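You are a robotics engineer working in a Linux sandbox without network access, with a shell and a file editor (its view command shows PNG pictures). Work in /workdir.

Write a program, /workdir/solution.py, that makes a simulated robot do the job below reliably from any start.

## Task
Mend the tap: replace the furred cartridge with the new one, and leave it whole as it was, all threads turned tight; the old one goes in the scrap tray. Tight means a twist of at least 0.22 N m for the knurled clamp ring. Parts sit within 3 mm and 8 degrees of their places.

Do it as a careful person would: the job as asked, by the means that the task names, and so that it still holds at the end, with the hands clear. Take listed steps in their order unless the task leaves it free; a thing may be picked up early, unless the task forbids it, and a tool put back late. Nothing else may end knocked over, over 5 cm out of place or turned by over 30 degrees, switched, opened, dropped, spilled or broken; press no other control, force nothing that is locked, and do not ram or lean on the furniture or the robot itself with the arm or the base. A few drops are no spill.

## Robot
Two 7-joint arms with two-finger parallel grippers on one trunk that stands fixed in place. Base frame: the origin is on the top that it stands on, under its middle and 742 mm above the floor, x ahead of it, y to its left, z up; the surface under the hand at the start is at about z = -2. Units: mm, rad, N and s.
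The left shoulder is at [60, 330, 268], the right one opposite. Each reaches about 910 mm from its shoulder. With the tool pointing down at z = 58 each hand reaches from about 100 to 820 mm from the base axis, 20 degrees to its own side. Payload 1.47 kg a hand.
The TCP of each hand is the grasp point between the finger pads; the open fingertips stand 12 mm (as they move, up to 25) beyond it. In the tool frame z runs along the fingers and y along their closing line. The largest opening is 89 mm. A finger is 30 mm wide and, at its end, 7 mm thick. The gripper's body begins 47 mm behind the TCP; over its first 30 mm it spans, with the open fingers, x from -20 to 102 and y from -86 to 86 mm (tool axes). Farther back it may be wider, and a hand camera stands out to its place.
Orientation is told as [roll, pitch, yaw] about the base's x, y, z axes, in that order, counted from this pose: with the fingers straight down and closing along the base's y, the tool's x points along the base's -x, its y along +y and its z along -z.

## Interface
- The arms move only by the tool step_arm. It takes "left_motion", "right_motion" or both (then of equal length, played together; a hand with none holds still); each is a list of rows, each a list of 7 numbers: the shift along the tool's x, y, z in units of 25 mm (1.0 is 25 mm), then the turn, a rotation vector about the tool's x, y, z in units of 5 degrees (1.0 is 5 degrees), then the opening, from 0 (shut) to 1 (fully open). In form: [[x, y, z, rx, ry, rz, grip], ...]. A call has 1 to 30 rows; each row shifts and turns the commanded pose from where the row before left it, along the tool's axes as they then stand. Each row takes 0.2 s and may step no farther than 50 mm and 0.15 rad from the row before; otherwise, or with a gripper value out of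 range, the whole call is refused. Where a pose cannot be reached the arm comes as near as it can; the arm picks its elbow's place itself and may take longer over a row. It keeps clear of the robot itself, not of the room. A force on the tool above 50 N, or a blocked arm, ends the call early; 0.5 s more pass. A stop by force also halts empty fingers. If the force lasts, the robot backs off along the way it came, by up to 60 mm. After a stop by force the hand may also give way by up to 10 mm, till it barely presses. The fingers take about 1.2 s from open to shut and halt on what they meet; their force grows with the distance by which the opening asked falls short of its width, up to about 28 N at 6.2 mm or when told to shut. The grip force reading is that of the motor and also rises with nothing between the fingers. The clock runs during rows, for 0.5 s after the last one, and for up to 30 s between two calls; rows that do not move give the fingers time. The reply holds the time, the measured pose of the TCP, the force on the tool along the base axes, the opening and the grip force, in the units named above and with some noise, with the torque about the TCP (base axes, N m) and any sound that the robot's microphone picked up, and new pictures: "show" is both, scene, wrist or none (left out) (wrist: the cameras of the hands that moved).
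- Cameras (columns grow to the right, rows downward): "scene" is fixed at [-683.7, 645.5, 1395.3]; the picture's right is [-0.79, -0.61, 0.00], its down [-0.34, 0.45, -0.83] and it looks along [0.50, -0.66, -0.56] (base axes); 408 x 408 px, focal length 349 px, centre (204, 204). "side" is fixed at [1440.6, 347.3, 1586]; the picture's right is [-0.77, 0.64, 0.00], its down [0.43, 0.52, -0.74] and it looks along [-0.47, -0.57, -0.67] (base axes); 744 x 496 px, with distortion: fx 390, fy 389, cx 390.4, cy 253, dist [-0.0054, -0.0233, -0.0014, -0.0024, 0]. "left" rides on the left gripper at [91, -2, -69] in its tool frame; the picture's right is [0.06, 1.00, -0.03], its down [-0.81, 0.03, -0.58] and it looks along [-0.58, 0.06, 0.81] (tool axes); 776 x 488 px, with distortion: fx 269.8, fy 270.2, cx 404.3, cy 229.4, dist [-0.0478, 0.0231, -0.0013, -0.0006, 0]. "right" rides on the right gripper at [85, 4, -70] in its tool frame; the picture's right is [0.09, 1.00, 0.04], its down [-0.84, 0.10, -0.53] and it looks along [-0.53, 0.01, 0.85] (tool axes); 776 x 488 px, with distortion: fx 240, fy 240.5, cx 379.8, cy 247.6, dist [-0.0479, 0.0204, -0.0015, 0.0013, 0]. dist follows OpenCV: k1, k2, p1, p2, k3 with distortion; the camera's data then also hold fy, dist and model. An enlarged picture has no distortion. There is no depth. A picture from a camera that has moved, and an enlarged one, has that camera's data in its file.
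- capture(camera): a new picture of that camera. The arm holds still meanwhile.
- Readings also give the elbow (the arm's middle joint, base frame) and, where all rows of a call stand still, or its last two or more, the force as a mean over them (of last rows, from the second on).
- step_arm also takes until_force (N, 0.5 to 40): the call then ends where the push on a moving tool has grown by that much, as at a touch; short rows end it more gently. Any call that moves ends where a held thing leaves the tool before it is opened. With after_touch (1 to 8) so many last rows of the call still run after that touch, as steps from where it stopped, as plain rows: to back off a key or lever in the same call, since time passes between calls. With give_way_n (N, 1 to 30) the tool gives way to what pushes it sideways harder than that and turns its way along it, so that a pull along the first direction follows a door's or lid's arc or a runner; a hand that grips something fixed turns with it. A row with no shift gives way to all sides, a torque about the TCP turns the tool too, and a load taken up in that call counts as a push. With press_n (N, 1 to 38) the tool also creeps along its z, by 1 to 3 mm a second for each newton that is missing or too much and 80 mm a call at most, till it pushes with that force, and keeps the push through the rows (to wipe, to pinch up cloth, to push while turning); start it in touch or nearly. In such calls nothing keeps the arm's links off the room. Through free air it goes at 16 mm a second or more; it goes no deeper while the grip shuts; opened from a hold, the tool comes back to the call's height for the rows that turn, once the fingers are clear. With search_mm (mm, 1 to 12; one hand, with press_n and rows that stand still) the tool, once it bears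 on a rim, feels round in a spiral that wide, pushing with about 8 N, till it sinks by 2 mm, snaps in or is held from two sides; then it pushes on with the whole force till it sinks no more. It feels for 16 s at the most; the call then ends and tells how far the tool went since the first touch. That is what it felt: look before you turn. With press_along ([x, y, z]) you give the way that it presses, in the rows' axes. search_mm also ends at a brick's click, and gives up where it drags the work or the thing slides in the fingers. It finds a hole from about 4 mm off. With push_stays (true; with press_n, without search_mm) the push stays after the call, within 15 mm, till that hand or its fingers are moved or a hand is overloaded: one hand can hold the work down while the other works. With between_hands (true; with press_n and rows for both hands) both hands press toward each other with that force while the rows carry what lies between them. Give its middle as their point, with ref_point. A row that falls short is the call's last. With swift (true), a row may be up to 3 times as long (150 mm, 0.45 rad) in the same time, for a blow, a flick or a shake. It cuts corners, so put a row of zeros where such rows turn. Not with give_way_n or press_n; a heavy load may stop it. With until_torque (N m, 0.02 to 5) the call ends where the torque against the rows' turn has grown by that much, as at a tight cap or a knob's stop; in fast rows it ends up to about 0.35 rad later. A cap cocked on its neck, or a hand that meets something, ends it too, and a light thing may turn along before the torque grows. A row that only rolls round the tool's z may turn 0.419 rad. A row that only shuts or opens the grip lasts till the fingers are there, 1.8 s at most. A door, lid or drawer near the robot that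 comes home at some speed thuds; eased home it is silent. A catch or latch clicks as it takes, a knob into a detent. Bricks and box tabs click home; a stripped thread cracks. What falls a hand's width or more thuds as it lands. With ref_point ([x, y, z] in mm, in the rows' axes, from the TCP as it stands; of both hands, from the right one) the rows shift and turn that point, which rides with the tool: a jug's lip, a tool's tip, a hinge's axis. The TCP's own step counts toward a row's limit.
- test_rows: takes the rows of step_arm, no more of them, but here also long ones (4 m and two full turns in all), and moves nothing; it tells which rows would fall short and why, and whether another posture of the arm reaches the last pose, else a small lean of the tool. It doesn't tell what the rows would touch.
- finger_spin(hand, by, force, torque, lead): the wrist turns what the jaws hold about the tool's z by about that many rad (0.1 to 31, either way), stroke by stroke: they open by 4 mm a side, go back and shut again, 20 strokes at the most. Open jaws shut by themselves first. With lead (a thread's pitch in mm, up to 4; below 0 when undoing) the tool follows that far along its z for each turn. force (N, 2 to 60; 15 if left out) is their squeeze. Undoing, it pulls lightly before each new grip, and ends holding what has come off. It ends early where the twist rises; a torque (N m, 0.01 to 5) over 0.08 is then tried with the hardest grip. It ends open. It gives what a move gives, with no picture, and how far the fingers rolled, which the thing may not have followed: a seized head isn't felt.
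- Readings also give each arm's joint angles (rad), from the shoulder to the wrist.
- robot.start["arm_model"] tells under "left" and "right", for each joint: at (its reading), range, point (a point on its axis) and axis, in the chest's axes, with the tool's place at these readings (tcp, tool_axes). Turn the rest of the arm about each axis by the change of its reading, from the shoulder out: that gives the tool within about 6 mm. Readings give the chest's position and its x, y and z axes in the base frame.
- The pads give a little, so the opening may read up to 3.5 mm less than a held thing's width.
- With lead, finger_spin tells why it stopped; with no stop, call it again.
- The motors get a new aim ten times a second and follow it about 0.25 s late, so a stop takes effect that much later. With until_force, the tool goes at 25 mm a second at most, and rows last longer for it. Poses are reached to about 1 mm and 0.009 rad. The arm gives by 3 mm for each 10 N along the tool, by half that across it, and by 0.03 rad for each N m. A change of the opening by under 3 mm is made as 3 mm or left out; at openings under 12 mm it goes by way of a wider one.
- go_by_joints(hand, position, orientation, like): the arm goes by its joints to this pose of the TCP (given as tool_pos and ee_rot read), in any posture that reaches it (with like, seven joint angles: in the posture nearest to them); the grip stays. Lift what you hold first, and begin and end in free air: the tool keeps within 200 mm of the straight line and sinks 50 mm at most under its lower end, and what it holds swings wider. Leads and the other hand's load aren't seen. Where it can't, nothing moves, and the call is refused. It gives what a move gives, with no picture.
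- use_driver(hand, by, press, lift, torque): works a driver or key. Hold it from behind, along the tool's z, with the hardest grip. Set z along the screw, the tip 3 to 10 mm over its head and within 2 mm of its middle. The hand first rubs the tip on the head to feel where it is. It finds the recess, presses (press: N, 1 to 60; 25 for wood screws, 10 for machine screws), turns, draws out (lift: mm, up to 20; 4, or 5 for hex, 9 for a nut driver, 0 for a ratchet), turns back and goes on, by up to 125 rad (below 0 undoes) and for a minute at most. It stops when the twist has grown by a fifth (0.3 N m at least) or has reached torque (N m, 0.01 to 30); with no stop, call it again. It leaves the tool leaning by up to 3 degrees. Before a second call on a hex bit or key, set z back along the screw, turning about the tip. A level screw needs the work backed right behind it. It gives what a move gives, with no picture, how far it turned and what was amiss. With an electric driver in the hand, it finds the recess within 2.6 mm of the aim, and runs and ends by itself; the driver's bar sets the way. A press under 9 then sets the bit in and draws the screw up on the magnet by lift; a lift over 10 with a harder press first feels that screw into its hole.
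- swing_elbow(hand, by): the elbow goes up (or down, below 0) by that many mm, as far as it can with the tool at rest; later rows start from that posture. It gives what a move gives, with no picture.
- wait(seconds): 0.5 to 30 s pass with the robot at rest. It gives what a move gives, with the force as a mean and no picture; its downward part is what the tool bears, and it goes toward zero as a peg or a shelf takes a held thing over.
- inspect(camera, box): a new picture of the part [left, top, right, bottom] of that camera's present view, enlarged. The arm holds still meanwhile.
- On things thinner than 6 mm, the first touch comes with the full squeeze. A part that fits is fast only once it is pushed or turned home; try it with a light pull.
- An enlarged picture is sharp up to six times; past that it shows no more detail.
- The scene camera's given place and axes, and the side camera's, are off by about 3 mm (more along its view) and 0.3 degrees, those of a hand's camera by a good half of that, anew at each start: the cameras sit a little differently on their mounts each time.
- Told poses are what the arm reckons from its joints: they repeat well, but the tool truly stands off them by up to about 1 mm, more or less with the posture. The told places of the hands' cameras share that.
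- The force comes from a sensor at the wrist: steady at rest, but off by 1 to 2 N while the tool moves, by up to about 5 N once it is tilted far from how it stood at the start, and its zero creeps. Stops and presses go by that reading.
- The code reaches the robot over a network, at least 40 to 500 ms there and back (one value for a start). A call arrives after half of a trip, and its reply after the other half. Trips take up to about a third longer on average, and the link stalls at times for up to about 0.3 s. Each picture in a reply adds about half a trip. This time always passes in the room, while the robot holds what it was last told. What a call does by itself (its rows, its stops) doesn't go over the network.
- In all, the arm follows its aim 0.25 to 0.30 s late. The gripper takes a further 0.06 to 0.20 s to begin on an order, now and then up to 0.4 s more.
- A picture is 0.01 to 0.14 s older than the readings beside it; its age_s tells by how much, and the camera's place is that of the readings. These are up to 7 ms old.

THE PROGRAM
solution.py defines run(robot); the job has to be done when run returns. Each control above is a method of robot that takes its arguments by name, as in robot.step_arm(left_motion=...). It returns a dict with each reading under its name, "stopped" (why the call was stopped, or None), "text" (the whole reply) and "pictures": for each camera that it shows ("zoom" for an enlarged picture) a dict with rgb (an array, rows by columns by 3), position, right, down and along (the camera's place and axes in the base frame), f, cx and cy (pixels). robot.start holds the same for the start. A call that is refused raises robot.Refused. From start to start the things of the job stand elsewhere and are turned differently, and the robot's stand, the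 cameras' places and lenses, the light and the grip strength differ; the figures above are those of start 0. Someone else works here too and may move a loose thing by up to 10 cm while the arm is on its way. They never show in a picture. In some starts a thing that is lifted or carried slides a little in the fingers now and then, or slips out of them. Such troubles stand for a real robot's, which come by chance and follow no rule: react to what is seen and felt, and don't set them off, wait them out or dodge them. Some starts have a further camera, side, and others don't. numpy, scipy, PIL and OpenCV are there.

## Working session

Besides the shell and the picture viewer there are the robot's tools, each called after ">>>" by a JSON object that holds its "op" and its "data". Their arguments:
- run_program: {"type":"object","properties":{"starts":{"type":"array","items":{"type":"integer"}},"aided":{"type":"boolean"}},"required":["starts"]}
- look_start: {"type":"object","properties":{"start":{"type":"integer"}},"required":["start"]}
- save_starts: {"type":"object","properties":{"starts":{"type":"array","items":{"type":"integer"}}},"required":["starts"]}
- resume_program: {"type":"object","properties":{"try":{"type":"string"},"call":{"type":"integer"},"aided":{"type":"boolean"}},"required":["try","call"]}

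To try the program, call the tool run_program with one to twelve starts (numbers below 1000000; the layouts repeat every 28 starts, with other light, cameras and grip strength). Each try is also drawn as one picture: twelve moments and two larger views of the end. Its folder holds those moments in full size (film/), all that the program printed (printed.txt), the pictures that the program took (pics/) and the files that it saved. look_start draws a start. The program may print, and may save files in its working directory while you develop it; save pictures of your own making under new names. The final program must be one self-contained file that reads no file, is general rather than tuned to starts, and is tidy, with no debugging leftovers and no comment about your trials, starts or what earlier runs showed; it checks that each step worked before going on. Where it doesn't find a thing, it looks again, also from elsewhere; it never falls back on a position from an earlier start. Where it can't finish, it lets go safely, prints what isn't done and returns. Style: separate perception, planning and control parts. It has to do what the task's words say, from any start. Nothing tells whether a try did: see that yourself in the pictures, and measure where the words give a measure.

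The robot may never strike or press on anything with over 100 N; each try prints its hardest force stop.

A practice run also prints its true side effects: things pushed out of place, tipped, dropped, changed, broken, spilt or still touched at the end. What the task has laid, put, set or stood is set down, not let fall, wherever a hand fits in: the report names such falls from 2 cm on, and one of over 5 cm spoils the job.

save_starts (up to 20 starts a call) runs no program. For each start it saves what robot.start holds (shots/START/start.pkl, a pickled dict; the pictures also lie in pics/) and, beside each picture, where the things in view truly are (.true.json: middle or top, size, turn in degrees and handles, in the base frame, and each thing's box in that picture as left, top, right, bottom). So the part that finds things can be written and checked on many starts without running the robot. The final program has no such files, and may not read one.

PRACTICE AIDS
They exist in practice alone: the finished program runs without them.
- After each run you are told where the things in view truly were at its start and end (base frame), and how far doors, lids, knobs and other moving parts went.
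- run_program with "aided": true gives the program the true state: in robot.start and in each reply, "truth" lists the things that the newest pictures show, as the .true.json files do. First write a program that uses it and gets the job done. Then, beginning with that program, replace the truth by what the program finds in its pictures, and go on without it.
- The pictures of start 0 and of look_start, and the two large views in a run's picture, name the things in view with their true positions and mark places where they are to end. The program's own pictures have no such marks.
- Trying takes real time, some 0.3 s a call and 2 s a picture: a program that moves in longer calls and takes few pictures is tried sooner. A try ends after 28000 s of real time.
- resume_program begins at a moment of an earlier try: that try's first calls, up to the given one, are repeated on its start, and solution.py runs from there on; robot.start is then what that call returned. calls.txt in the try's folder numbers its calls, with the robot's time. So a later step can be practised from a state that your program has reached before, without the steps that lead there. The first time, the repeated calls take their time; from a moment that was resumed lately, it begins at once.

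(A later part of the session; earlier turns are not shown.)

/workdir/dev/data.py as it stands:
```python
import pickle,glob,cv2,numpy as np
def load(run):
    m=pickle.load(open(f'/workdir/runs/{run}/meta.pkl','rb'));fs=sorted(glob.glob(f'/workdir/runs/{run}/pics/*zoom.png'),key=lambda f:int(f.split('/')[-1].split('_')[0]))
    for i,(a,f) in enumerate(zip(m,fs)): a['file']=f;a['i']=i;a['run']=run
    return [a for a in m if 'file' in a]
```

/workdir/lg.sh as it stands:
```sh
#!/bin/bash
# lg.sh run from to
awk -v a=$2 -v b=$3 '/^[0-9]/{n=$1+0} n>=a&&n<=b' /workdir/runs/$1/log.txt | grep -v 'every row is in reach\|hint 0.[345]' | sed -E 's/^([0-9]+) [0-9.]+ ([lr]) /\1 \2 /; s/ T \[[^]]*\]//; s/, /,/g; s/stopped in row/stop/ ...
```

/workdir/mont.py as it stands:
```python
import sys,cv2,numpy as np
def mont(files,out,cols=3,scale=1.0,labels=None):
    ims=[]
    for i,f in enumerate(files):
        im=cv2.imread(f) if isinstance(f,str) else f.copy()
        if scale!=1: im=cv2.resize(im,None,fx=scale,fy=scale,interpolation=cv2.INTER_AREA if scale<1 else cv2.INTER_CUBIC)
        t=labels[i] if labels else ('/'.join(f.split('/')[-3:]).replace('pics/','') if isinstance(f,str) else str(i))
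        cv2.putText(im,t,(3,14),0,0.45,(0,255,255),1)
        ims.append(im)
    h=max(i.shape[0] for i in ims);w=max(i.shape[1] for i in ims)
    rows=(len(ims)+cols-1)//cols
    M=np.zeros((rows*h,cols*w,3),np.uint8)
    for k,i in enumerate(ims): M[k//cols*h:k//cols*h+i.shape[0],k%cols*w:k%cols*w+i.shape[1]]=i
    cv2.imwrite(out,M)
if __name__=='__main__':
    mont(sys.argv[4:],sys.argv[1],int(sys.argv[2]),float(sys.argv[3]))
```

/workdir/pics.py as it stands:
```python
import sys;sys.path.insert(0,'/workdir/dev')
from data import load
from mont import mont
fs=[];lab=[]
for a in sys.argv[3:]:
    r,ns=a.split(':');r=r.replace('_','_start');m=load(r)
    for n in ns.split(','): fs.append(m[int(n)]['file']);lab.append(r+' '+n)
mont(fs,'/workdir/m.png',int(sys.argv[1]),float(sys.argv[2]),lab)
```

>>> {"op": "run_program", "data": {"starts": [280,281,286,287,289,293,297,298,299,300,303,305], "aided": true}}

```text
start 280: the program ran to its end; ended at 476 s after 235 calls; force stops 0; side effects: none; picture: runs/028_start280/film.png
truly, at the start (base frame, mm): mixer tap middle [259.0, -230.0, 80.0], turned -98.0 degrees; new cartridge middle [193.0, 71.0, 43.0], turned 38.0 degrees; tap dome middle [268.0, -163.0, 164.0], turned -98.0 degrees; tap lever middle [263.0, -202.0, 198.0], turned -98.0 degrees; scrap tray top [194.0, 239.0, 2.0], turned -90.0 degrees; tap leaflet middle [626.0, -249.0, 130.0], turned -91.0 degrees
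truly, at the end (base frame, mm): mixer tap middle [259.0, -230.0, 80.0], turned -98.0 degrees; new cartridge middle [193.0, 71.0, 43.0], turned 38.0 degrees; knurled clamp ring middle [268.0, -163.0, 161.0], turned -22.0 degrees; tap dome middle [268.0, -163.0, 164.0], turned -98.0 degrees; tap lever middle [258.0, -203.0, 166.0], turned -92.0 degrees; furred cartridge middle [267.0, -163.0, 163.0], turned -98.0 degrees; scrap tray top [194.0, 239.0, 2.0], turned -90.0 degrees
[64] the part left the fingers
[174] found lever tilt 88 z 80
[182] the tap is not where it stood
[189] the tap is not where it stood
[196] the tap is not where it stood
[203] the tap is not where it stood
[210] the tap is not where it stood
[217] the tap is not where it stood
[224] the tap is not where it stood
[231] Stopped: the tap is not where it stood
[235] real 531 cpu 117

start 281: the program ran to its end; ended at 885 s after 491 calls; force stops 0; side effects: none; picture: runs/028_start281/film.png
truly, at the start (base frame, mm): mixer tap middle [322.0, -257.0, 86.0], turned -84.0 degrees; new cartridge middle [197.0, 98.0, 45.0], turned -15.0 degrees; tap dome middle [314.0, -184.0, 178.0], turned -84.0 degrees; tap lever middle [319.0, -227.0, 216.0], turned -84.0 degrees; scrap tray top [211.0, 266.0, -1.0], turned -107.0 degrees; cartridge stand middle [197.0, 99.0, 6.0], turned -87.0 degrees; tap leaflet middle [619.0, -226.0, 128.0], turned -96.0 degrees
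truly, at the end (base frame, mm): mixer tap middle [322.0, -257.0, 86.0], turned -84.0 degrees; new cartridge middle [313.0, -184.0, 177.0], turned -84.0 degrees; tap dome middle [314.0, -184.0, 178.0], turned -85.0 degrees; tap lever middle [318.0, -227.0, 216.0], turned -84.0 degrees; scrap tray top [211.0, 266.0, -1.0], turned -107.0 degrees
[489] The tap is mended.
[491] real 992 cpu 50

start 286: the program ran to its end; ended at 934 s after 477 calls; force stops 0; side effects: none; picture: runs/028_start286/film.png
truly, at the start (base frame, mm): mixer tap middle [249.0, 173.0, 71.0], turned 22.0 degrees; new cartridge middle [167.0, -15.0, 34.0], turned -71.0 degrees; tap dome middle [188.0, 149.0, 153.0], turned 22.0 degrees; tap lever middle [224.0, 163.0, 186.0], turned 22.0 degrees; scrap tray top [182.0, -157.0, -6.0], turned 89.0 degrees
truly, at the end (base frame, mm): mixer tap middle [247.0, 174.0, 71.0], turned 21.0 degrees; new cartridge middle [186.0, 150.0, 152.0], turned 22.0 degrees; tap dome middle [185.0, 151.0, 153.0], turned 16.0 degrees; tap lever middle [221.0, 165.0, 186.0], turned 21.0 degrees; furred cartridge middle [202.0, -125.0, 27.0], turned 60.0 degrees; scrap tray top [182.0, -157.0, -6.0], turned 89.0 degrees
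[475] The tap is mended.
[477] real 1060 cpu 50

start 287: the program ran to its end; ended at 1658 s after 948 calls; force stops 0; side effects: none; picture: runs/028_start287/film.png
truly, at the start (base frame, mm): mixer tap middle [269.0, -180.0, 85.0], turned -4.0 degrees; new cartridge middle [216.0, 200.0, 45.0], turned 93.0 degrees; tap dome middle [197.0, -175.0, 174.0], turned -4.0 degrees; tap lever middle [239.0, -178.0, 211.0], turned -4.0 degrees; scrap tray top [251.0, 352.0, 1.0], turned -101.0 degrees; cartridge stand middle [215.0, 200.0, 7.0], turned -87.0 degrees
truly, at the end (base frame, mm): mixer tap middle [269.0, -180.0, 85.0], turned -4.0 degrees; new cartridge middle [216.0, 200.0, 45.0], turned 93.0 degrees; tap dome middle [197.0, -175.0, 174.0], turned -4.0 degrees; tap lever middle [229.0, -177.0, 175.0], turned -4.0 degrees; furred cartridge middle [197.0, -177.0, 173.0], turned -4.0 degrees; scrap tray top [251.0, 352.0, 1.0], turned -101.0 degrees
[61] the part left the fingers
[485] the arm fell short
[553] the arm fell short
[944] Stopped: the lever was not found
[948] real 1754 cpu 538

start 289: the program ran to its end; ended at 998 s after 514 calls; force stops 0; side effects: none; picture: runs/028_start289/film.png
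truly, at the start (base frame, mm): mixer tap middle [393.0, -197.0, 83.0], turned -87.0 degrees; new cartridge middle [224.0, 92.0, 43.0], turned -7.0 degrees; tap dome middle [389.0, -126.0, 172.0], turned -87.0 degrees; tap lever middle [391.0, -168.0, 208.0], turned -87.0 degrees; scrap tray top [231.0, 290.0, -1.0], turned -84.0 degrees
truly, at the end (base frame, mm): mixer tap middle [392.0, -197.0, 83.0], turned -87.0 degrees; new cartridge middle [385.0, 375.0, 31.0], turned 135.0 degrees; knurled clamp ring middle [405.0, 226.0, 3.0], turned -168.0 degrees; tap dome middle [411.0, 74.0, 10.0], turned -65.0 degrees; tap lever middle [145.0, -97.0, 13.0], turned -135.0 degrees; furred cartridge middle [239.0, 270.0, 35.0], turned -56.0 degrees; scrap tray top [231.0, 290.0, -1.0], turned -84.0 degrees
[94] the part left the fingers
[130] found dome tilt 0 z -0
[255] the arm fell short
[293] the arm fell short
[328] the new cartridge has slid in the fingers
[357] the part left the fingers
[369] found new cartridge tilt 0 z -0
[390] the arm fell short
[427] the arm fell short
[445] found new cartridge tilt 0 z -0
[464] the arm fell short
[501] Stopped: the arm fell short
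[514] real 1060 cpu 133

start 293: the program ran to its end; ended at 996 s after 504 calls; force stops 0; side effects: none; picture: runs/028_start293/film.png
truly, at the start (base frame, mm): mixer tap middle [303.0, -212.0, 79.0], turned -130.0 degrees; new cartridge middle [218.0, 42.0, 39.0], turned -160.0 degrees; tap dome middle [349.0, -157.0, 168.0], turned -130.0 degrees; tap lever middle [322.0, -189.0, 205.0], turned -130.0 degrees; scrap tray top [215.0, 221.0, -4.0], turned -80.0 degrees
truly, at the end (base frame, mm): mixer tap middle [303.0, -211.0, 79.0], turned -130.0 degrees; new cartridge middle [348.0, -156.0, 167.0], turned -130.0 degrees; tap dome middle [349.0, -157.0, 168.0], turned -129.0 degrees; tap lever middle [323.0, -189.0, 205.0], turned -130.0 degrees; scrap tray top [215.0, 221.0, -4.0], turned -80.0 degrees
[436] the lever has moved
[450] found lever tilt 0 z -2
[502] The tap is mended.
[504] real 1120 cpu 70

start 297: the program ran to its end; ended at 996 s after 485 calls; force stops 0; side effects: none; picture: runs/028_start297/film.png
truly, at the start (base frame, mm): mixer tap middle [322.0, -232.0, 85.0], turned -73.0 degrees; new cartridge middle [204.0, 10.0, 46.0], turned -6.0 degrees; tap dome middle [302.0, -165.0, 172.0], turned -73.0 degrees; tap lever middle [314.0, -205.0, 208.0], turned -73.0 degrees; scrap tray top [228.0, 214.0, 3.0], turned -109.0 degrees; cartridge stand middle [205.0, 11.0, 9.0], turned -109.0 degrees; scrap tray middle [228.0, 214.0, 17.0], turned -109.0 degrees
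truly, at the end (base frame, mm): mixer tap middle [322.0, -233.0, 85.0], turned -73.0 degrees; new cartridge middle [300.0, -166.0, 171.0], turned -73.0 degrees; tap dome middle [302.0, -166.0, 172.0], turned -74.0 degrees; tap lever middle [314.0, -205.0, 208.0], turned -73.0 degrees; furred cartridge middle [226.0, 202.0, 38.0], turned -50.0 degrees; scrap tray top [228.0, 214.0, 3.0], turned -109.0 degrees
[483] The tap is mended.
[485] real 1111 cpu 52

start 298: the program ran to its end; ended at 1041 s after 564 calls; force stops 0; side effects: none; picture: runs/028_start298/film.png
truly, at the start (base frame, mm): mixer tap middle [260.0, 172.0, 74.0], turned 92.0 degrees; new cartridge middle [129.0, -27.0, 36.0], turned -175.0 degrees; tap dome middle [262.0, 104.0, 159.0], turned 92.0 degrees; tap lever middle [261.0, 144.0, 194.0], turned 92.0 degrees; scrap tray top [125.0, -170.0, -6.0], turned 91.0 degrees
truly, at the end (base frame, mm): mixer tap middle [259.0, 171.0, 74.0], turned 92.0 degrees; new cartridge middle [263.0, 103.0, 158.0], turned 90.0 degrees; tap dome middle [261.0, 103.0, 159.0], turned 91.0 degrees; tap lever middle [260.0, 143.0, 194.0], turned 91.0 degrees; furred cartridge middle [128.0, -177.0, 29.0], turned 180.0 degrees; scrap tray top [125.0, -170.0, -6.0], turned 91.0 degrees
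[201] the arm does not reach a pose
[266] the part left the fingers
[278] found new cartridge tilt 0 z 14
[362] the clamp ring has slid in the fingers
[562] The tap is mended.
[564] real 1183 cpu 85

start 299: the program ran to its end; ended at 1003 s after 544 calls; force stops 0; side effects: none; picture: runs/028_start299/film.png
truly, at the start (base frame, mm): mixer tap middle [312.0, -367.0, 81.0], turned -24.0 degrees; new cartridge middle [227.0, 50.0, 43.0], turned -105.0 degrees; tap dome middle [251.0, -340.0, 165.0], turned -24.0 degrees; tap lever middle [287.0, -356.0, 199.0], turned -24.0 degrees; scrap tray top [198.0, 224.0, 2.0], turned -55.0 degrees
truly, at the end (base frame, mm): mixer tap middle [312.0, -367.0, 81.0], turned -24.0 degrees; new cartridge middle [249.0, -341.0, 163.0], turned -23.0 degrees; tap dome middle [250.0, -340.0, 165.0], turned -24.0 degrees; tap lever middle [286.0, -355.0, 199.0], turned -24.0 degrees; furred cartridge middle [202.0, 224.0, 36.0], turned 0.0 degrees; scrap tray top [198.0, 224.0, 2.0], turned -55.0 degrees
[238] the furred cartridge found nothing to stand on
[542] The tap is mended.
[544] real 1112 cpu 66

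start 300: the program ran to its end; ended at 1159 s after 529 calls; force stops 0; side effects: none; picture: runs/028_start300/film.png
truly, at the start (base frame, mm): mixer tap middle [270.0, -219.0, 80.0], turned -80.0 degrees; new cartridge middle [162.0, 36.0, 39.0], turned 73.0 degrees; tap dome middle [257.0, -148.0, 170.0], turned -80.0 degrees; tap lever middle [264.0, -189.0, 207.0], turned -80.0 degrees; scrap tray top [182.0, 183.0, -5.0], turned -101.0 degrees; cartridge stand middle [161.0, 36.0, 1.0], turned -109.0 degrees; scrap tray middle [182.0, 183.0, 9.0], turned -101.0 degrees
truly, at the end (base frame, mm): mixer tap middle [270.0, -219.0, 80.0], turned -80.0 degrees; new cartridge middle [255.0, -148.0, 168.0], turned -80.0 degrees; tap dome middle [257.0, -148.0, 170.0], turned -80.0 degrees; tap lever middle [264.0, -190.0, 207.0], turned -80.0 degrees; furred cartridge middle [185.0, 168.0, 31.0], turned -71.0 degrees; scrap tray top [182.0, 183.0, -5.0], turned -101.0 degrees
[464] the lever has moved
[478] found lever tilt 1 z 1
[527] The tap is mended.
[529] real 1252 cpu 71

start 303: the program ran to its end; ended at 913 s after 516 calls; force stops 0; side effects: none; picture: runs/028_start303/film.png
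truly, at the start (base frame, mm): mixer tap middle [318.0, -191.0, 80.0], turned -97.0 degrees; new cartridge middle [222.0, 67.0, 42.0], turned 14.0 degrees; tap dome middle [326.0, -122.0, 167.0], turned -97.0 degrees; tap lever middle [321.0, -162.0, 203.0], turned -97.0 degrees; scrap tray top [249.0, 228.0, -1.0], turned -69.0 degrees
truly, at the end (base frame, mm): mixer tap middle [318.0, -190.0, 80.0], turned -96.0 degrees; new cartridge middle [324.0, -120.0, 166.0], turned -97.0 degrees; tap dome middle [325.0, -120.0, 167.0], turned -95.0 degrees; tap lever middle [321.0, -161.0, 203.0], turned -96.0 degrees; furred cartridge middle [263.0, 219.0, 34.0], turned -69.0 degrees; scrap tray top [249.0, 228.0, -1.0], turned -69.0 degrees
[85] the tap is not where it stood
[514] The tap is mended.
[516] real 1050 cpu 57

start 305: the program ran to its end; ended at 896 s after 497 calls; force stops 0; side effects: none; picture: runs/028_start305/film.png
truly, at the start (base frame, mm): mixer tap middle [298.0, -211.0, 70.0], turned -73.0 degrees; new cartridge middle [235.0, 96.0, 34.0], turned -11.0 degrees; tap dome middle [279.0, -150.0, 151.0], turned -73.0 degrees; tap lever middle [290.0, -186.0, 184.0], turned -73.0 degrees; scrap tray top [261.0, 274.0, -5.0], turned -98.0 degrees; cartridge stand middle [235.0, 97.0, 0.0], turned -67.0 degrees; tap leaflet middle [638.0, -264.0, 123.0], turned -92.0 degrees
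truly, at the end (base frame, mm): mixer tap middle [296.0, -204.0, 70.0], turned -73.0 degrees; new cartridge middle [276.0, -142.0, 149.0], turned -74.0 degrees; tap dome middle [277.0, -142.0, 151.0], turned -76.0 degrees; tap lever middle [288.0, -178.0, 184.0], turned -74.0 degrees; scrap tray top [261.0, 274.0, -5.0], turned -98.0 degrees
[495] The tap is mended.
[497] real 1014 cpu 54
```

```bash
cd /workdir; ./lg.sh 028_start280 48 72 220 | grep -v ' hint' | grep -v wait | head -50; echo; ./lg.sh 028_start287 46 66 220 | grep -v ' hint' | grep -v wait | head -50; python3 pics.py 3 0.75 028_280:14,15,17 028_287:14,17,18
```

```text
48 l 3 [266.3,-162.8,229.9] [0.4,0.2,-121.2] F [-0.3,0.4,3.1] w 0.0 22.5 el 542  
49 l 4 [266.0,-162.7,285.5] [-0.1,0.2,-121.2] F [-0.2,0.2,0.1] w 0.0 23.3 el 543  
# < press_top lever 0.72 gap -1.4 
# < measure_tap  0.72 err [-0.5,-0.0,-0.4] yaw 0.0 t 0.1/0 s 1.007
# corr [ 1.84 -1.26  0.69] [ 1.1 -0.8 -3.7] left s 1.007 z -3.7
# > draw_off lever
51 l 26 [268.9,-162.8,278.3] [-0.1,0.0,82.3] F [-0.4,0.1,0.3] w 0.0 22.4 el 542  
52 l 3 [268.9,-162.8,278.1] [-0.1,0.0,82.3] F [-0.6,0.3,0.3] w 64.1 0.0 el 542  
53 PIC 13 left see_tap  rt 159
# < see_tap  0.68 err [-0.8,0.3,-0.5] yaw -0.2 t 0.2/0 s 1.007
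# < see_on_tap lever 0.84 err [-0.8,-0.2,0.6] yaw -0.6 t 0.0/0
# > close_on lever left 0.04 w42 pitch 0
54 l 3 [268.4,-163.6,278.1] [-0.1,0.0,81.3] F [0.1,0.2,0.4] w 64.1 0.0 el 542  
55 l 3 [267.3,-163.2,278.0] [-0.1,0.0,81.3] F [-0.4,0.4,0.2] w 64.1 0.0 el 541  
56 l 3 [268.3,-162.6,278.3] [0.4,-0.2,81.2] F [0.2,0.1,0.0] w 64.1 0.1 el 542  
57 l 17 [267.9,-162.6,207.9] [0.4,-0.2,81.2] F [-0.4,0.2,0.4] w 64.1 0.1 el 536 {'until_force': 7} 
58 l 3 [268.5,-162.5,208.4] [0.3,-0.2,81.3] F [-0.4,0.1,0.5] w 42.0 27.2 el 535  
59 l 3 [268.5,-162.5,208.4] [0.3,-0.2,81.3] F [-0.4,0.1,0.3] w 42.0 27.0 el 535  
# < close_on lever 0.84 err [-0.8,-0.2,0.6] yaw -0.6 t 0.0/0
# > pull lever
60 l 3 [268.5,-162.5,208.4] [0.3,-0.2,81.3] F [-0.3,-0.5,-2.6] w 42.0 27.0 el 537  
61 l 3 [268.5,-162.5,208.4] [0.3,-0.2,81.3] F [0.3,-1.6,-8.0] w 42.0 27.8 el 537  
62 l 3 [268.5,-162.5,208.4] [0.4,-0.2,81.3] F [1.5,2.1,-10.9] w 42.0 27.0 el 536  
63 l 3 [268.2,-163.1,214.6] [0.3,-0.1,81.2] F [-0.4,0.3,-0.5] w 42.0 27.2 el 536  heard: pop
64 l 6 [268.1,-162.1,235.0] [0.2,-0.1,81.3] F [-0.1,1.7,1.8] w 34.7 12.9 el 540  stop 6 (left hand): the held thing left the tool
# ! draw_off lever 0.84
# PRINT Trying again: the part left the fingers
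# > let_go lever
65 l 3 [270.4,-161.4,243.5] [-0.1,0.1,81.5] F [-0.3,0.5,0.3] w 56.3 0.1 el 541  
66 l 3 [268.3,-161.8,285.6] [0.3,-0.2,81.5] F [-0.2,0.0,0.0] w 56.3 0.1 el 542  
# > draw_off lever
68 l 5 [268.1,-164.0,277.3] [-0.1,0.0,81.5] F [0.1,0.3,0.5] w 56.3 0.0 el 542  
69 l 3 [268.2,-164.0,277.4] [-0.1,0.0,81.5] F [0.3,0.4,0.6] w 64.4 0.1 el 542  
70 PIC 14 left see_tap  rt 192
# < see_tap  0.45 err [-1.1,0.2,-0.5] yaw -0.2 t 0.2/0 s 1.007
# < see_on_tap lever 0.07 None true [258.0,-203.0,166.0] tilt 71
# > hunt lever
72 l 10 [267.9,-163.7,306.8] [0.1,0.0,113.0] F [-0.2,0.1,0.7] w 64.4 0.2 el 543  

46 r 3 [196.6,-175.3,242.5] [0.2,0.0,-51.2] F [-0.3,-0.4,2.6] w 0.0 18.9 el 466  
47 r 3 [196.6,-175.3,242.5] [0.3,0.0,-51.2] F [-0.9,-1.2,4.6] w 0.0 22.0 el 466  
48 r 4 [197.0,-175.9,295.5] [-0.2,0.4,-51.2] F [0.0,0.1,0.1] w 0.0 17.9 el 474  
# < press_top lever 0.66 gap -0.1 
# < measure_tap  0.66 err [-1.0,0.3,0.4] yaw 0.6 t 0.1/0 s 1.062
# corr [0.18 0.67 0.79] [ 3.  -0.9  0.7] right s 1.062 z -2.4
# > draw_off lever
50 r 24 [197.2,-175.6,289.3] [-0.1,0.1,176.8] F [0.3,0.1,-0.1] w 0.0 17.7 el 421  
51 r 3 [197.2,-175.5,289.4] [0.0,0.1,176.8] F [0.3,0.1,0.0] w 66.8 0.2 el 421  
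52 PIC 13 right see_tap  rt 148
# < see_tap  0.50 err [-1.2,0.0,0.3] yaw 0.5 t 0.1/0 s 1.062
# < see_on_tap lever 0.87 err [-0.5,-0.1,-0.4] yaw 0.5 t 0.0/0
# > close_on lever right 0.02 w45 pitch 0
53 r 3 [197.2,-175.5,289.4] [0.0,0.1,176.3] F [0.1,0.1,0.0] w 66.8 0.1 el 421  
54 r 17 [197.3,-175.8,219.0] [0.0,0.1,176.3] F [0.2,0.0,-0.1] w 66.4 0.0 el 402 {'until_force': 7} 
55 r 3 [197.3,-175.8,219.1] [-0.1,0.1,176.3] F [0.1,0.0,0.2] w 44.8 27.2 el 402  
56 r 3 [197.3,-175.8,219.1] [-0.1,0.1,176.3] F [0.2,-0.1,0.1] w 44.8 27.2 el 402  
# < close_on lever 0.87 err [-0.5,-0.1,-0.4] yaw 0.5 t 0.0/0
# > pull lever
57 r 3 [197.3,-175.8,219.1] [-0.1,0.1,176.3] F [0.5,0.4,-3.0] w 44.8 27.8 el 402  
58 r 3 [197.3,-175.8,219.1] [-0.1,0.1,176.3] F [0.9,1.4,-9.3] w 44.8 28.2 el 402  
59 r 3 [197.3,-175.8,219.1] [-0.1,0.1,176.3] F [0.7,1.5,-12.8] w 44.8 27.8 el 402  
60 r 3 [197.6,-175.3,225.4] [-0.1,0.2,176.3] F [-0.1,0.4,-1.3] w 44.8 27.0 el 404  heard: pop
61 r 6 [197.3,-175.2,247.6] [-0.1,0.2,176.3] F [-0.6,0.5,0.3] w 35.6 4.3 el 407  stop 6 (right hand): the held thing left the tool
# ! draw_off lever 0.87
# PRINT Trying again: the part left the fingers
# > let_go lever
62 r 3 [197.2,-175.3,247.6] [-0.1,0.2,176.3] F [0.1,0.4,-0.5] w 58.0 0.0 el 407  
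63 r 3 [197.6,-175.8,298.0] [-0.1,0.2,176.3] F [-0.1,0.0,-0.6] w 58.0 0.1 el 424  
# > draw_off lever
65 r 5 [196.6,-175.5,289.3] [-0.1,0.2,176.4] F [0.3,0.3,-0.2] w 58.0 0.1 el 420  
66 r 3 [196.6,-175.6,289.3] [-0.1,0.2,176.3] F [0.4,0.3,-0.2] w 66.8 0.1 el 420  
```

View /workdir/m.png

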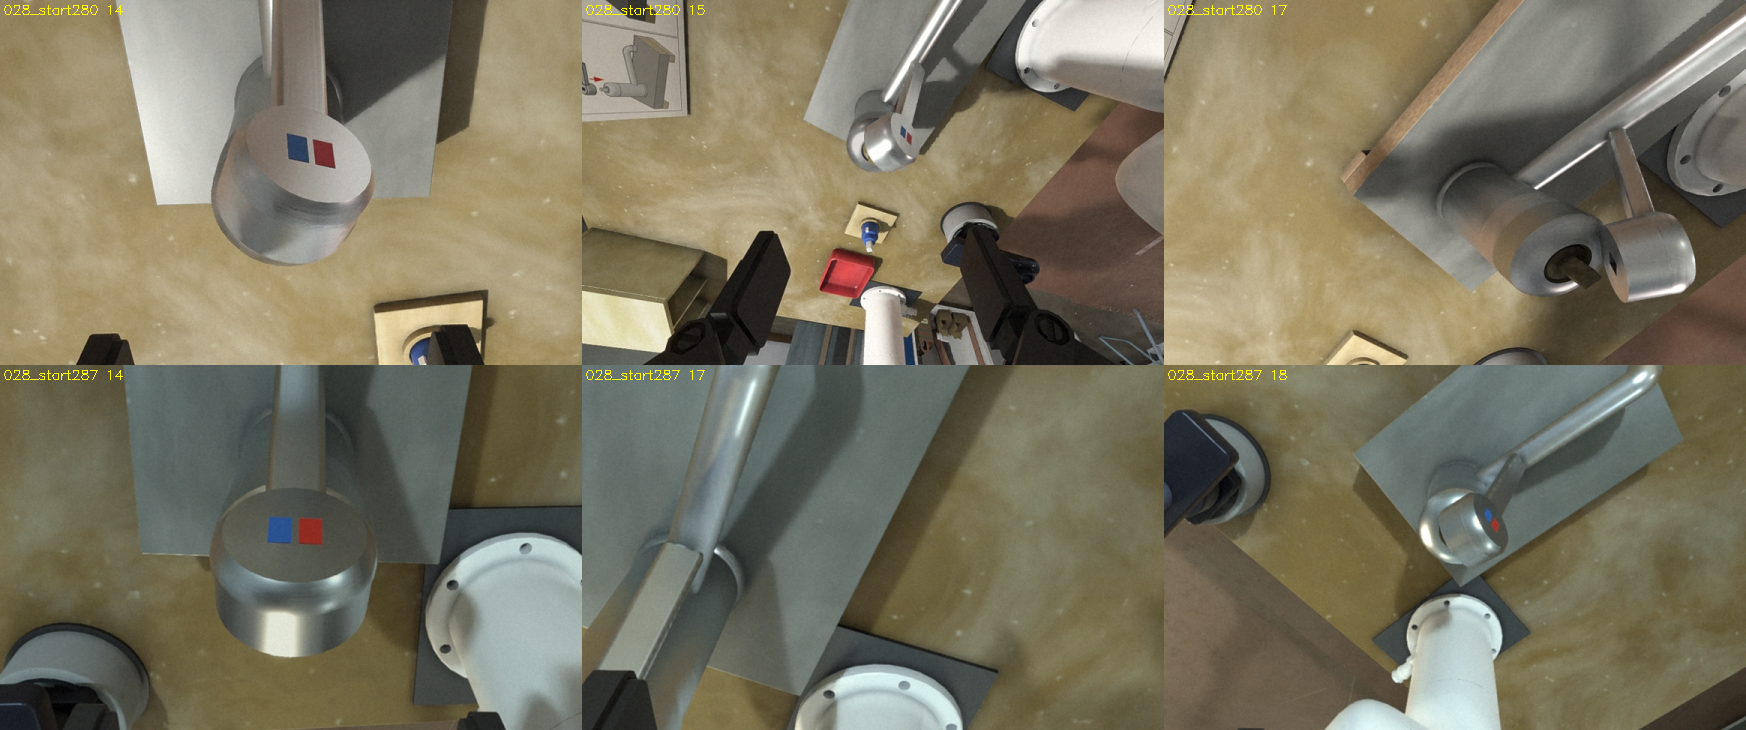

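```bash
cd /workdir; grep -B4 "< see_fallen" runs/028_start280/log.txt | grep 'PIC\|<' | cut -c1-110 | paste - - - | awk '{print $3,$11,$21,$22,$23,$24,$25,$26,$27,$28,$29}'| head -20; echo;  grep -B4 "< see_fallen" runs/028_start287/log.txt | grep 'PIC\|<' | cut -c1-110 | paste - - - | awk '{print $3,$11,$21}' | head -70 | tr '\n' ';'; echo; sed -n '/def records/,$p' dev/vis.py | head -3; grep -h "stop.*left the tool" -B6 runs/02[2-8]_*/log.txt | grep -c "left the tool"
```

```text
16 17 0.33 None true [258.0, -203.0, 166.0] tilt 71 
18 19 0.26 None true [258.0, -203.0, 166.0] tilt 71 
20 21 0.22 None true [258.0, -203.0, 166.0] tilt 71 
22 23 0.42 None true [258.0, -203.0, 166.0] tilt 71 
24 25 0.37 None true [258.0, -203.0, 166.0] tilt 71 
26 27 0.24 None true [258.0, -203.0, 166.0] tilt 71 
28 29 0.31 None true [258.0, -203.0, 166.0] tilt 71 
30 31 0.47 None true [258.0, -203.0, 166.0] tilt 71 
33 34 0.16 None true [258.0, -203.0, 166.0] tilt 71 
35 36 0.20 None true [258.0, -203.0, 166.0] tilt 71 
37 38 0.22 None true [258.0, -203.0, 166.0] tilt 71 
39 40 0.36 None true [258.0, -203.0, 166.0] tilt 71 
41 42 0.18 None true [258.0, -203.0, 166.0] tilt 71 
43 44 0.68 err [20.9, -176.0, -125.3] yaw -31.1 t 88.0/71

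16 17 0.02;18 19 0.19;20 21 0.12;22 23 0.11;24 25 0.38;26 27 0.23;28 29 0.28;30 31 0.36;32 33 0.24;35 36 0.21;37 38 0.31;39 40 0.35;41 42 0.13;44 45 0.19;46 47 0.17;48 49 0.22;51 52 0.33;53 54 0.36;55 56 0.04;57 58 0.51;60 61 0.07;63 64 0.24;65 66 0.00;67 68 0.31;69 70 0.42;71 72 0.37;73 74 0.21;76 77 0.22;78 79 0.52;80 81 0.35;82 83 0.20;85 86 0.13;87 88 0.22;89 90 0.29;91 92 0.36;93 94 0.20;96 97 0.20;98 99 0.31;101 102 0.00;103 104 0.21;105 106 0.33;108 109 0.35;110 111 0.09;112 113 0.38;114 115 0.25;116 117 0.23;119 120 0.30;121 122 0.36;123 124 0.28;125 126 0.22;127 128 0.25;130 131 0.20;132 133 0.32;134 135 0.14;136 137 0.37;138 139 0.19;140 141 0.21;143 144 0.04;146 147 0.32;148 149 0.21;151 152 0.10;153 154 0.23;155 156 0.28;157 158 0.21;159 160 0.06;161 162 0.19;163 164 0.23;165 166 0.31;167 168 0.21;170 171 0.48;
def records(run,f='drops.pkl'):
    import os
    if not os.path.exists(f'/workdir/runs/{run}/{f}'): return
45
```

```bash
cd /workdir; ./lg.sh 028_start289 240 258 330 | grep -v ' hint' | grep -v wait | head -40; grep "out of reach" runs/028_start289/log.txt runs/028_start287/log.txt | cut -c1-420 | sed 's/T \[[^]]*\]//'
```

```text
240 l 11 [223.8,95.3,124.9] [-0.3,0.0,102.3] F [-0.4,0.5,-0.6] w 46.0 0.1 el 491  
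242 PIC 38 left pick new cartridge rt 565
244 PIC 39 left pick new cartridge rt 566
# > close_on new cartridge left 0.05 w24 pitch 0
245 l 3 [224.2,95.1,125.1] [0.3,0.1,102.4] F [0.2,0.5,-0.1] w 46.0 0.1 el 489  
246 l 13 [224.5,94.9,71.4] [0.3,0.1,102.4] F [0.3,0.7,-0.7] w 46.0 0.0 el 513 {'until_force': 7} 
247 l 3 [224.4,95.0,71.3] [0.3,0.1,102.4] F [0.3,0.6,-0.4] w 24.6 28.3 el 513  
248 l 3 [224.4,95.0,71.3] [0.3,0.1,102.4] F [0.5,0.6,-0.7] w 24.6 28.1 el 513  
# < close_on new cartridge 0.77 err [-0.0,1.6,0.7] yaw 0.1 t 0.0/0
249 l 6 [224.9,95.2,91.3] [0.3,0.1,102.4] F [0.0,0.6,-1.2] w 24.6 28.5 el 505  
# > enter new cartridge
251 l 20 [366.4,-73.3,268.3] [-0.1,-0.3,22.6] F [0.1,0.4,-1.0] w 24.6 27.8 el 488  
253 PIC 40 left see_held new cartridge rt 580
# < see_held new cartridge 0.79 err [0.3,1.2,0.4] yaw 0.6 t 0.3/1 hold [-0.2  0.2 -0.1]
254 PIC 41 left see_tap new cartridge rt 582
# < see_tap new cartridge 0.78 err [1.1,1.2,-0.1] yaw -0.2 t 0.1/0 s 1.061
255 l 6 [384.9,-114.6,261.3] [0.3,-0.1,22.2] F [0.4,0.6,-1.3] w 24.6 28.0 el 460  left hand out of reach,approached as far as the arm can: row 4 (row 4: joint 1 at its end (1 is at the shoulder); short by 12.0 mm and 0.0 rad)
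# ! enter new cartridge 0.78
# PRINT Trying again: the arm fell short
# > let_go new cartridge
# > park new cartridge
257 l 30 [439.7,248.6,236.5] [0.1,-0.1,-178.1] F [-0.5,0.4,-1.4] w 24.6 27.8 el 519  
258 l 16 [385.5,351.5,116.9] [0.1,-0.2,-116.4] F [0.3,0.2,-1.1] w 24.6 28.1 el 524  
runs/028_start289/log.txt:2 6.9 r swing_elbow [330.5, -419.8, 519.6] [-0.2, 11.5, -180.0] F [0.0, 0.0, 0.0]  w 88.9 0.0 el 540 {'by': 150} right hand out of reach, approached as far as the arm can: row 1
runs/028_start289/log.txt:4 13.6 l swing_elbow [329.8, 420.5, 520.6] [-0.1, 11.2, -179.9] F [0.1, -0.1, -0.1]  w 88.9 0.1 el 539 {'by': 150} left hand out of reach, approached as far as the arm can: row 1
runs/028_start289/log.txt:255 492.4 l 6 [384.9, -114.6, 261.3] [0.3, -0.1, 22.2] F [0.4, 0.6, -1.3]  w 24.6 28.0 el 460  left hand out of reach, approached as far as the arm can: row 4 (row 4: joint 1 at its end (1 is at the shoulder); short by 12.0 mm and 0.0 rad)
runs/028_start289/log.txt:293 563.8 l 6 [385.2, -117.5, 260.0] [-0.4, 0.1, 32.5] F [0.7, 0.3, -1.2]  w 24.2 28.3 el 459  left hand out of reach, approached as far as the arm can: row 4 (row 4: joint 1 at its end (1 is at the shoulder); short by 8.0 mm and 0.0 rad)
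runs/028_start289/log.txt:390 748.4 l 6 [386.3, -116.6, 259.5] [-0.2, -0.2, 15.6] F [0.0, 0.3, -1.0]  w 24.2 27.6 el 455  left hand out of reach, approached as far as the arm can: row 4 (row 4: joint 1 at its end (1 is at the shoulder); short by 9.0 mm and 0.0 rad)
runs/028_start289/log.txt:427 816.6 l 6 [384.0, -115.1, 262.0] [0.0, -0.2, 32.4] F [0.5, 0.1, -0.7]  w 24.6 27.7 el 456  left hand out of reach, approached as far as the arm can: row 4 (row 4: joint 1 at its end (1 is at the shoulder); short by 12.0 mm and 0.0 rad)
runs/028_start289/log.txt:464 902.1 l 6 [380.8, -114.5, 259.8] [0.2, -0.1, 36.0] F [0.3, 0.4, -1.1]  w 24.2 28.2 el 458  left hand out of reach, approached as far as the arm can: row 4 (row 4: joint 1 at its end (1 is at the shoulder); short by 13.0 mm and 0.0 rad)
runs/028_start289/log.txt:501 971.1 l 6 [384.1, -116.3, 261.3] [-0.1, -0.2, 33.3] F [0.2, 0.3, -0.9]  w 24.2 28.2 el 459  left hand out of reach, approached as far as the arm can: row 4 (row 4: joint 1 at its end (1 is at the shoulder); short by 11.0 mm and 0.0 rad)
runs/028_start287/log.txt:2 7.1 r swing_elbow [329.6, -419.7, 520.1] [0.1, 11.5, -180.0] F [-0.4, 0.0, -0.5]  w 88.8 0.1 el 539 {'by': 150} right hand out of reach, approached as far as the arm can: row 1
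runs/028_start287/log.txt:4 13.9 l swing_elbow [330.3, 420.2, 520.4] [0.2, 11.5, -180.0] F [0.4, 0.3, 0.2]  w 88.8 0.0 el 536 {'by': 150} left hand out of reach, approached as far as the arm can: row 1
runs/028_start287/log.txt:485 929.9 r 24 [31.0, -307.8, 363.2] [-0.2, 0.2, -127.6] F [-0.4, 0.4, -0.2]  w 88.8 0.0 el 344  right hand out of reach, approached as far as the arm can: row 10 (row 10: joint 3 at its end (1 is at the shoulder); short by 6.0 mm and 0.017 rad)
runs/028_start287/log.txt:489 934.7 r 15 [30.6, -308.7, 412.7] [0.3, 0.2, -128.0] F [-0.6, 0.2, 0.0]  w 88.8 0.0 el 375  right hand out of reach, approached as far as the arm can: row 2 (row 2: joint 3, 7 at its end (1 is at the shoulder); short by 32.0 mm and 0.122 rad)
runs/028_start287/log.txt:553 1058.3 r 30 [6.9, -402.6, 365.4] [0.1, -0.4, -104.7] F [-0.5, 0.5, -0.4]  w 88.8 0.0 el 395  right hand out of reach, approached as far as the arm can: row 13 (row 13: joint 3, 7 at its end (1 is at the shoulder); short by 5.0 mm and 0.017 rad)
```

```bash
cd /workdir; python3 - <<'EOF'
import pickle
s=pickle.load(open('shots/0/start.pkl','rb'))
for h in('left','right'):
    m=s['arm_model'][h]
    print(h,m if not isinstance(m,dict) else {k:v for k,v in m.items() if k!='joints'})
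    for j in m.get('joints',[]): print('  ',j)
EOF
head -c 600 runs/028_start289/calls.txt; cat dev/log.py; awk '/^[0-9]/ && $3=="l" && NR%4==0 {print $1,$5,$6,$7,$10, $23}' runs/028_start289/log.txt | head -62 | column -c 200
```

```text
left {'at': [0.65607, -0.02182, 0.10926, 1.54182, 0.00157, 1.61932, -2.37609], 'range': [[-3.05433, 3.05433], [-2.02458, 2.05949], [-3.05433, 3.05433], [-0.05236, 3.15905], [-3.05433, 3.05433], [-1.65806, 3.10669], [-3.05433, 3.05433]], 'point': [[60.0, 330.0, 0.0], [60.0, 330.0, 0.0], [55.0, 333.9, 293.0], [92.8, 297.5, 294.1], [336.5, 63.1, 388.8], [336.5, 63.1, 388.8], [391.5, 10.4, 292.0]], 'axis': [[0.0, 0.0, -1.0], [0.61, 0.7924, 0.0], [0.0172, -0.0133, -0.9998], [0.6928, 0.7211, 0.0024], [-0.7201, 0.692, -0.0506], [0.6928, 0.7211, 0.0007], [-0.0021, 0.001, 1.0]], 'slides': [False, False, False, False, False, False, False], 'tcp': [391.8, 10.2, 142.2], 'tool_axes': [[-1.0, 0.0, -0.0021], [0.0, 1.0, -0.001], [0.0021, -0.001, -1.0]]}
right {'at': [1.11649, -0.99065, -0.58957, 2.23367, -0.49637, 1.78285, -2.48901], 'range': [[-3.05433, 3.05433], [-2.02458, 2.05949], [-3.05433, 3.05433], [-0.05236, 3.15905], [-3.05433, 3.05433], [-1.65806, 3.10669], [-3.05433, 3.05433]], 'point': [[60.0, -330.0, 0.0], [60.0, -330.0, 0.0], [-47.6, -550.2, 160.7], [-10.8, -541.5, 197.2], [266.4, -376.5, 335.9], [266.4, -376.5, 335.9], [326.8, -330.5, 238.9]], 'axis': [[0.0, 0.0, 1.0], [-0.8985, 0.4389, 0.0], [-0.3671, -0.7515, 0.5482], [-0.613, 0.6387, 0.465], [0.7773, 0.5928, 0.2106], [-0.6063, 0.7953, -0.0006], [0.0005, -0.0004, -1.0]], 'slides': [False, False, False, False, False, False, False], 'tcp': [326.9, -330.5, 89.1], 'tool_axes': [[-1.0, 0.0012, -0.0005], [0.0012, 1.0, -0.0004], [0.0005, -0.0004, -1.0]]}
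1 5.7 s step_arm
2 6.9 s swing_elbow
3 12.6 s step_arm
4 13.6 s swing_elbow
5 14.4 s step_arm
6 14.6 s inspect
7 16.5 s step_arm
8 16.6 s inspect
9 18.7 s step_arm
10 18.8 s inspect
11 19.8 s step_arm
12 23.6 s step_arm
13 24.5 s step_arm
14 24.6 s inspect
15 27.4 s step_arm
16 27.5 s inspect
17 29.5 s step_arm
18 29.6 s inspect
19 47.1 s step_arm
20 51.1 s step_arm
21 51.4 s test_rows
22 58.0 s step_arm
23 59.5 s step_arm
24 59.6 s inspect
25 63.8 s step_arm
26 65.0 s wait
27 65.1 s inspect
28 67.6 s step_arm
29 68.8 s wait
30 68.9 s inspect
31 73.0 s step_arm
32 74.1 s wait
33 74.2 s inspect
class Spy:
    """Development only: logs calls, keeps camera data and truth."""
    def __init__(s,robot):
        import pickle
        s.r=robot;s.start=robot.start;s.Refused=robot.Refused;s.n=0;s.meta=[];s.tag='';s.read=dict(robot.start);s.truth={};s.f=open('log.txt','w')
        s.take(robot.start);s.t0=__import__('time').time()
    def take(s,r):
        s.seen={}
        for t in r.get('truth',[]) or []:
            s.seen[t['name']+(' top' if 'top' in t else '')]=t
        s.truth.update(s.seen)
    def note(s,*a):
        print('#',*a,file=s.f,flush=True)
    def __getattr__(s,name):
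        def call(**k):
            import pickle
            r=getattr(s.r,name)(**k);s.n+=1
            if name=='inspect':
                s.take(r);h=k['camera'];p=r['pictures']['zoom']
                s.meta.append(dict(n=s.n,tag=s.tag,hand=h,pos=s.read.get(h+'_tool_pos'),rot=s.read.get(h+'_ee_rot'),width=s.read.get(h+'_width'),truth=s.seen,cam={a:b for a,b in p.items() if a!='rgb'}))
                pickle.dump(s.meta,open('meta.pkl','wb'))
                print(s.n,'PIC',len(s.meta)-1,h,s.tag,'rt',int(__import__('time').time()-s.t0),file=s.f,flush=True)
            elif name=='test_rows':
                print(s.n,'test',r['text'][:160],file=s.f,flush=True)
            elif 'clock' in r:
                s.read.update(r)
                h=k.get('hand') or ('left' if 'left_motion' in k else 'right')
                o={a:b for a,b in k.items() if not a.endswith('motion') and a!='hand'}
                ex=[l for l in r['text'].split('\n') if not l.startswith(('left_','right_','clock','chest')) and 'joints allow' not in l and 'so far' not in l]
                if 'leant' in r['text']: print('LEANT',s.n,ex)
                e=np.degrees(r[h+'_ee_rot']).round(1).tolist()
                print(s.n,r['clock'],h[0],name if name!='step_arm' else len(k[h+'_motion']),r[h+'_tool_pos'],e,'F',r[h+'_ft_force'],'T',r[h+'_torque'],'w',r[h+'_width'],r[h+'_gripper_force'],'el',int(r[h+'_elbow'][2]),o or '',' | '.join(ex)[:300],file=s.f,flush=True)
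            return r
        return callbash: column: command not found
```

```bash
cd /workdir; cat > dev/elb.py <<'EOF'
import re,sys,math,glob,numpy as np
def best(h,p):
    r=math.hypot(p[0]-60,p[1]-(330 if h=='l' else -330))-76;z=p[2]+247-268;d=math.hypot(r,z);a,b=297.7,351.2
    c=(a*a+d*d-b*b)/(2*a*d)
    return 268+a*math.sin(math.atan2(z,r)+math.acos(max(-1,min(1,c)))),r+76
for f in sorted(glob.glob('/workdir/runs/'+sys.argv[1]+'/log.txt')):
    o=[]
    for l in open(f):
        m=re.match(r'(\d+) [\d.]+ ([lr]) \d+ \[([-\d., ]+)\] \[([-\d., ]+)\].* el (\d+)',l)
        if m:
            p=eval(m[3]);e=eval(m[4])
            if abs(e[0])+abs(e[1])>5: continue
            z,r=best(m[2],p);o.append((int(m[1]),m[2],round(r),round(z-int(m[5]))))
    last={};s=''
    for n,h,r,d in o:
        if abs(d-last.get(h,0))>25: s+=f' {n}{h}:r{r}:{d}';last[h]=d
    print(f[14:-8],s[:900])
EOF
python3 dev/elb.py '028_*'
cat > solution.py <<'EOF'
import numpy as np
def run(robot):
    r=robot.start;print(r['left_joint angles'],r['left_elbow'],r['left_tool_pos'],r['right_joint angles'])
    for i in range(3):
        r=robot.swing_elbow(hand='left',by=150);print(r['clock'],r['left_joint angles'],r['left_elbow'],r['left_tool_pos'],r['left_ee_rot'],[l for l in r['text'].split('\n') if 'hand' in l])
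EOF
```

```text
028_start280  89l:r210:93 95l:r261:10
028_start281  203l:r189:164 208l:r210:86 218l:r269:128 229l:r517:1
028_start286  36l:r224:44 64l:r252:1 76l:r222:46 89l:r258:1 103l:r222:39 110l:r221:157 114l:r221:28 118l:r221:131 122l:r221:16 126l:r220:117 130l:r220:12 134l:r221:97 138l:r221:7 142l:r221:82 146l:r221:4 150l:r221:75 154l:r221:3 158l:r221:64 164l:r438:3 176l:r220:35 207l:r426:0 234l:r219:43 278l:r438:2 294l:r274:36 304l:r219:1 306l:r218:39 311l:r219:0 313l:r218:36 317l:r219:0 319l:r219:36 323l:r219:-1 325l:r219:32 330l:r219:0 332l:r219:32 336l:r219:0 338l:r219:34 345l:r219:5 347l:r219:34 351l:r219:0 377l:r257:26 397l:r218:0 429l:r259:28 433l:r253:77 444l:r270:0 477l:r426:82
028_start287  22r:r208:58 28r:r206:25 50r:r207:53 69r:r210:20 196r:r209:92 199r:r169:29 202r:r467:2 205r:r356:41 208r:r477:9 211r:r349:64 223r:r331:37 241r:r452:8 244r:r210:37 415l:r319:38 418l:r210:64 424l:r521:2 448l:r209:58 454l:r446:2 471r:r467:1 475r:r425:61 477r:r267:8 491r:r209:246 494r:r356:282 500r:r210:145 503r:r330:191 506r:r352:291 518r:r210:223 521r:r331:280 524r:r329:150 530r:r210:206 533r:r330:267 536r:r302:187 545r:r262:57 549r:r293:15 880l:r320:42 889l:r211:107 895l:r459:3 917l:r386:32 923l:r464:2
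028_start289  225l:r188:143 230l:r211:67 237l:r290:35 245l:r287:62 259l:r327:33 268l:r427:79 274l:r324:36 289l:r508:74 297l:r325:45 306l:r428:89 312l:r326:51 325l:r507:87 330l:r339:156 341l:r321:37 345l:r321:183 361l:r367:39 371l:r346:174 385l:r509:103 392l:r324:152 401l:r326:98 402l:r427:16 408l:r326:121 422l:r505:60 437l:r325:96 447l:r326:56 459l:r439:84 466l:r390:47 477l:r426:85 483l:r326:50 497l:r507:85 503l:r373:50 514l:r426:85
028_start293  292l:r315:42 304l:r305:3 504l:r427:33
028_start297 
028_start298  111r:r479:62 115r:r479:4 121r:r478:50 125r:r478:3 132r:r478:29 136r:r478:2 179r:r282:34 185r:r477:8 215r:r315:36 251r:r313:84 254r:r309:117 270r:r310:81 277r:r281:48 280r:r310:114 343r:r281:24
028_start299  25r:r188:27 28r:r189:1 111r:r191:30 174r:r382:0
028_start300 
028_start303 
028_start305  231l:r215:80 238l:r296:49 241l:r290:83 257l:r520:14 321l:r534:40 326l:r466:77 333l:r519:10 335l:r518:65 340l:r519:6 342l:r518:43 346l:r519:4 497l:r427:30
```

>>> {"op": "resume_program", "data": {"try": "028_start289", "call": 251}}

```text
start 289: the program ran to its end; ended at 492 s after 3 calls; force stops 0; side effects: tp cartridge is still touched; picture: runs/029_start289/film.png
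truly, at the start (base frame, mm): mixer tap middle [393.0, -197.0, 83.0], turned -87.0 degrees; new cartridge middle [224.0, 92.0, 43.0], turned -7.0 degrees; tap dome middle [389.0, -126.0, 172.0], turned -87.0 degrees; tap lever middle [391.0, -168.0, 208.0], turned -87.0 degrees; scrap tray top [231.0, 290.0, -1.0], turned -84.0 degrees
truly, at the end (base frame, mm): mixer tap middle [392.0, -197.0, 83.0], turned -87.0 degrees; new cartridge middle [365.0, -74.0, 240.0], turned -87.0 degrees; knurled clamp ring middle [405.0, 226.0, 3.0], turned -168.0 degrees; tap dome middle [411.0, 74.0, 10.0], turned -65.0 degrees; tap lever middle [145.0, -97.0, 13.0], turned -135.0 degrees; scrap tray top [231.0, 290.0, -1.0], turned -84.0 degrees; tap leaflet middle [651.0, -146.0, 128.0], turned -79.0 degrees; cartridge stand middle [225.0, 94.0, 5.0], turned -81.0 degrees
[2.833, -0.73, -1.497, 1.758, -0.738, 1.48, -1.304] [259.1, 339.1, 488.9] [366.5, -73.4, 268.5] [-0.405, -0.141, -0.433, 1.599, -0.054, 1.67, 0.051]
490.2 [2.896, -0.307, -1.824, 1.798, -0.318, 1.276, -1.593] [170.0, 305.0, 542.9] [366.9, -73.2, 268.6] [-0.002, -0.007, 0.396] ['left hand out of reach, approached as far as the arm can: row 1']
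491.3 [3.007, -0.223, -1.984, 1.801, -0.22, 1.255, -1.663] [151.1, 294.0, 549.1] [367.2, -73.1, 268.8] [-0.002, -0.007, 0.396] ['left hand out of reach, approached as far as the arm can: row 1']
492.3 [3.007, -0.223, -1.984, 1.801, -0.222, 1.255, -1.663] [151.1, 294.0, 549.1] [367.1, -73.0, 268.7] [-0.002, -0.005, 0.396] ['left hand out of reach, approached as far as the arm can: row 1']
```

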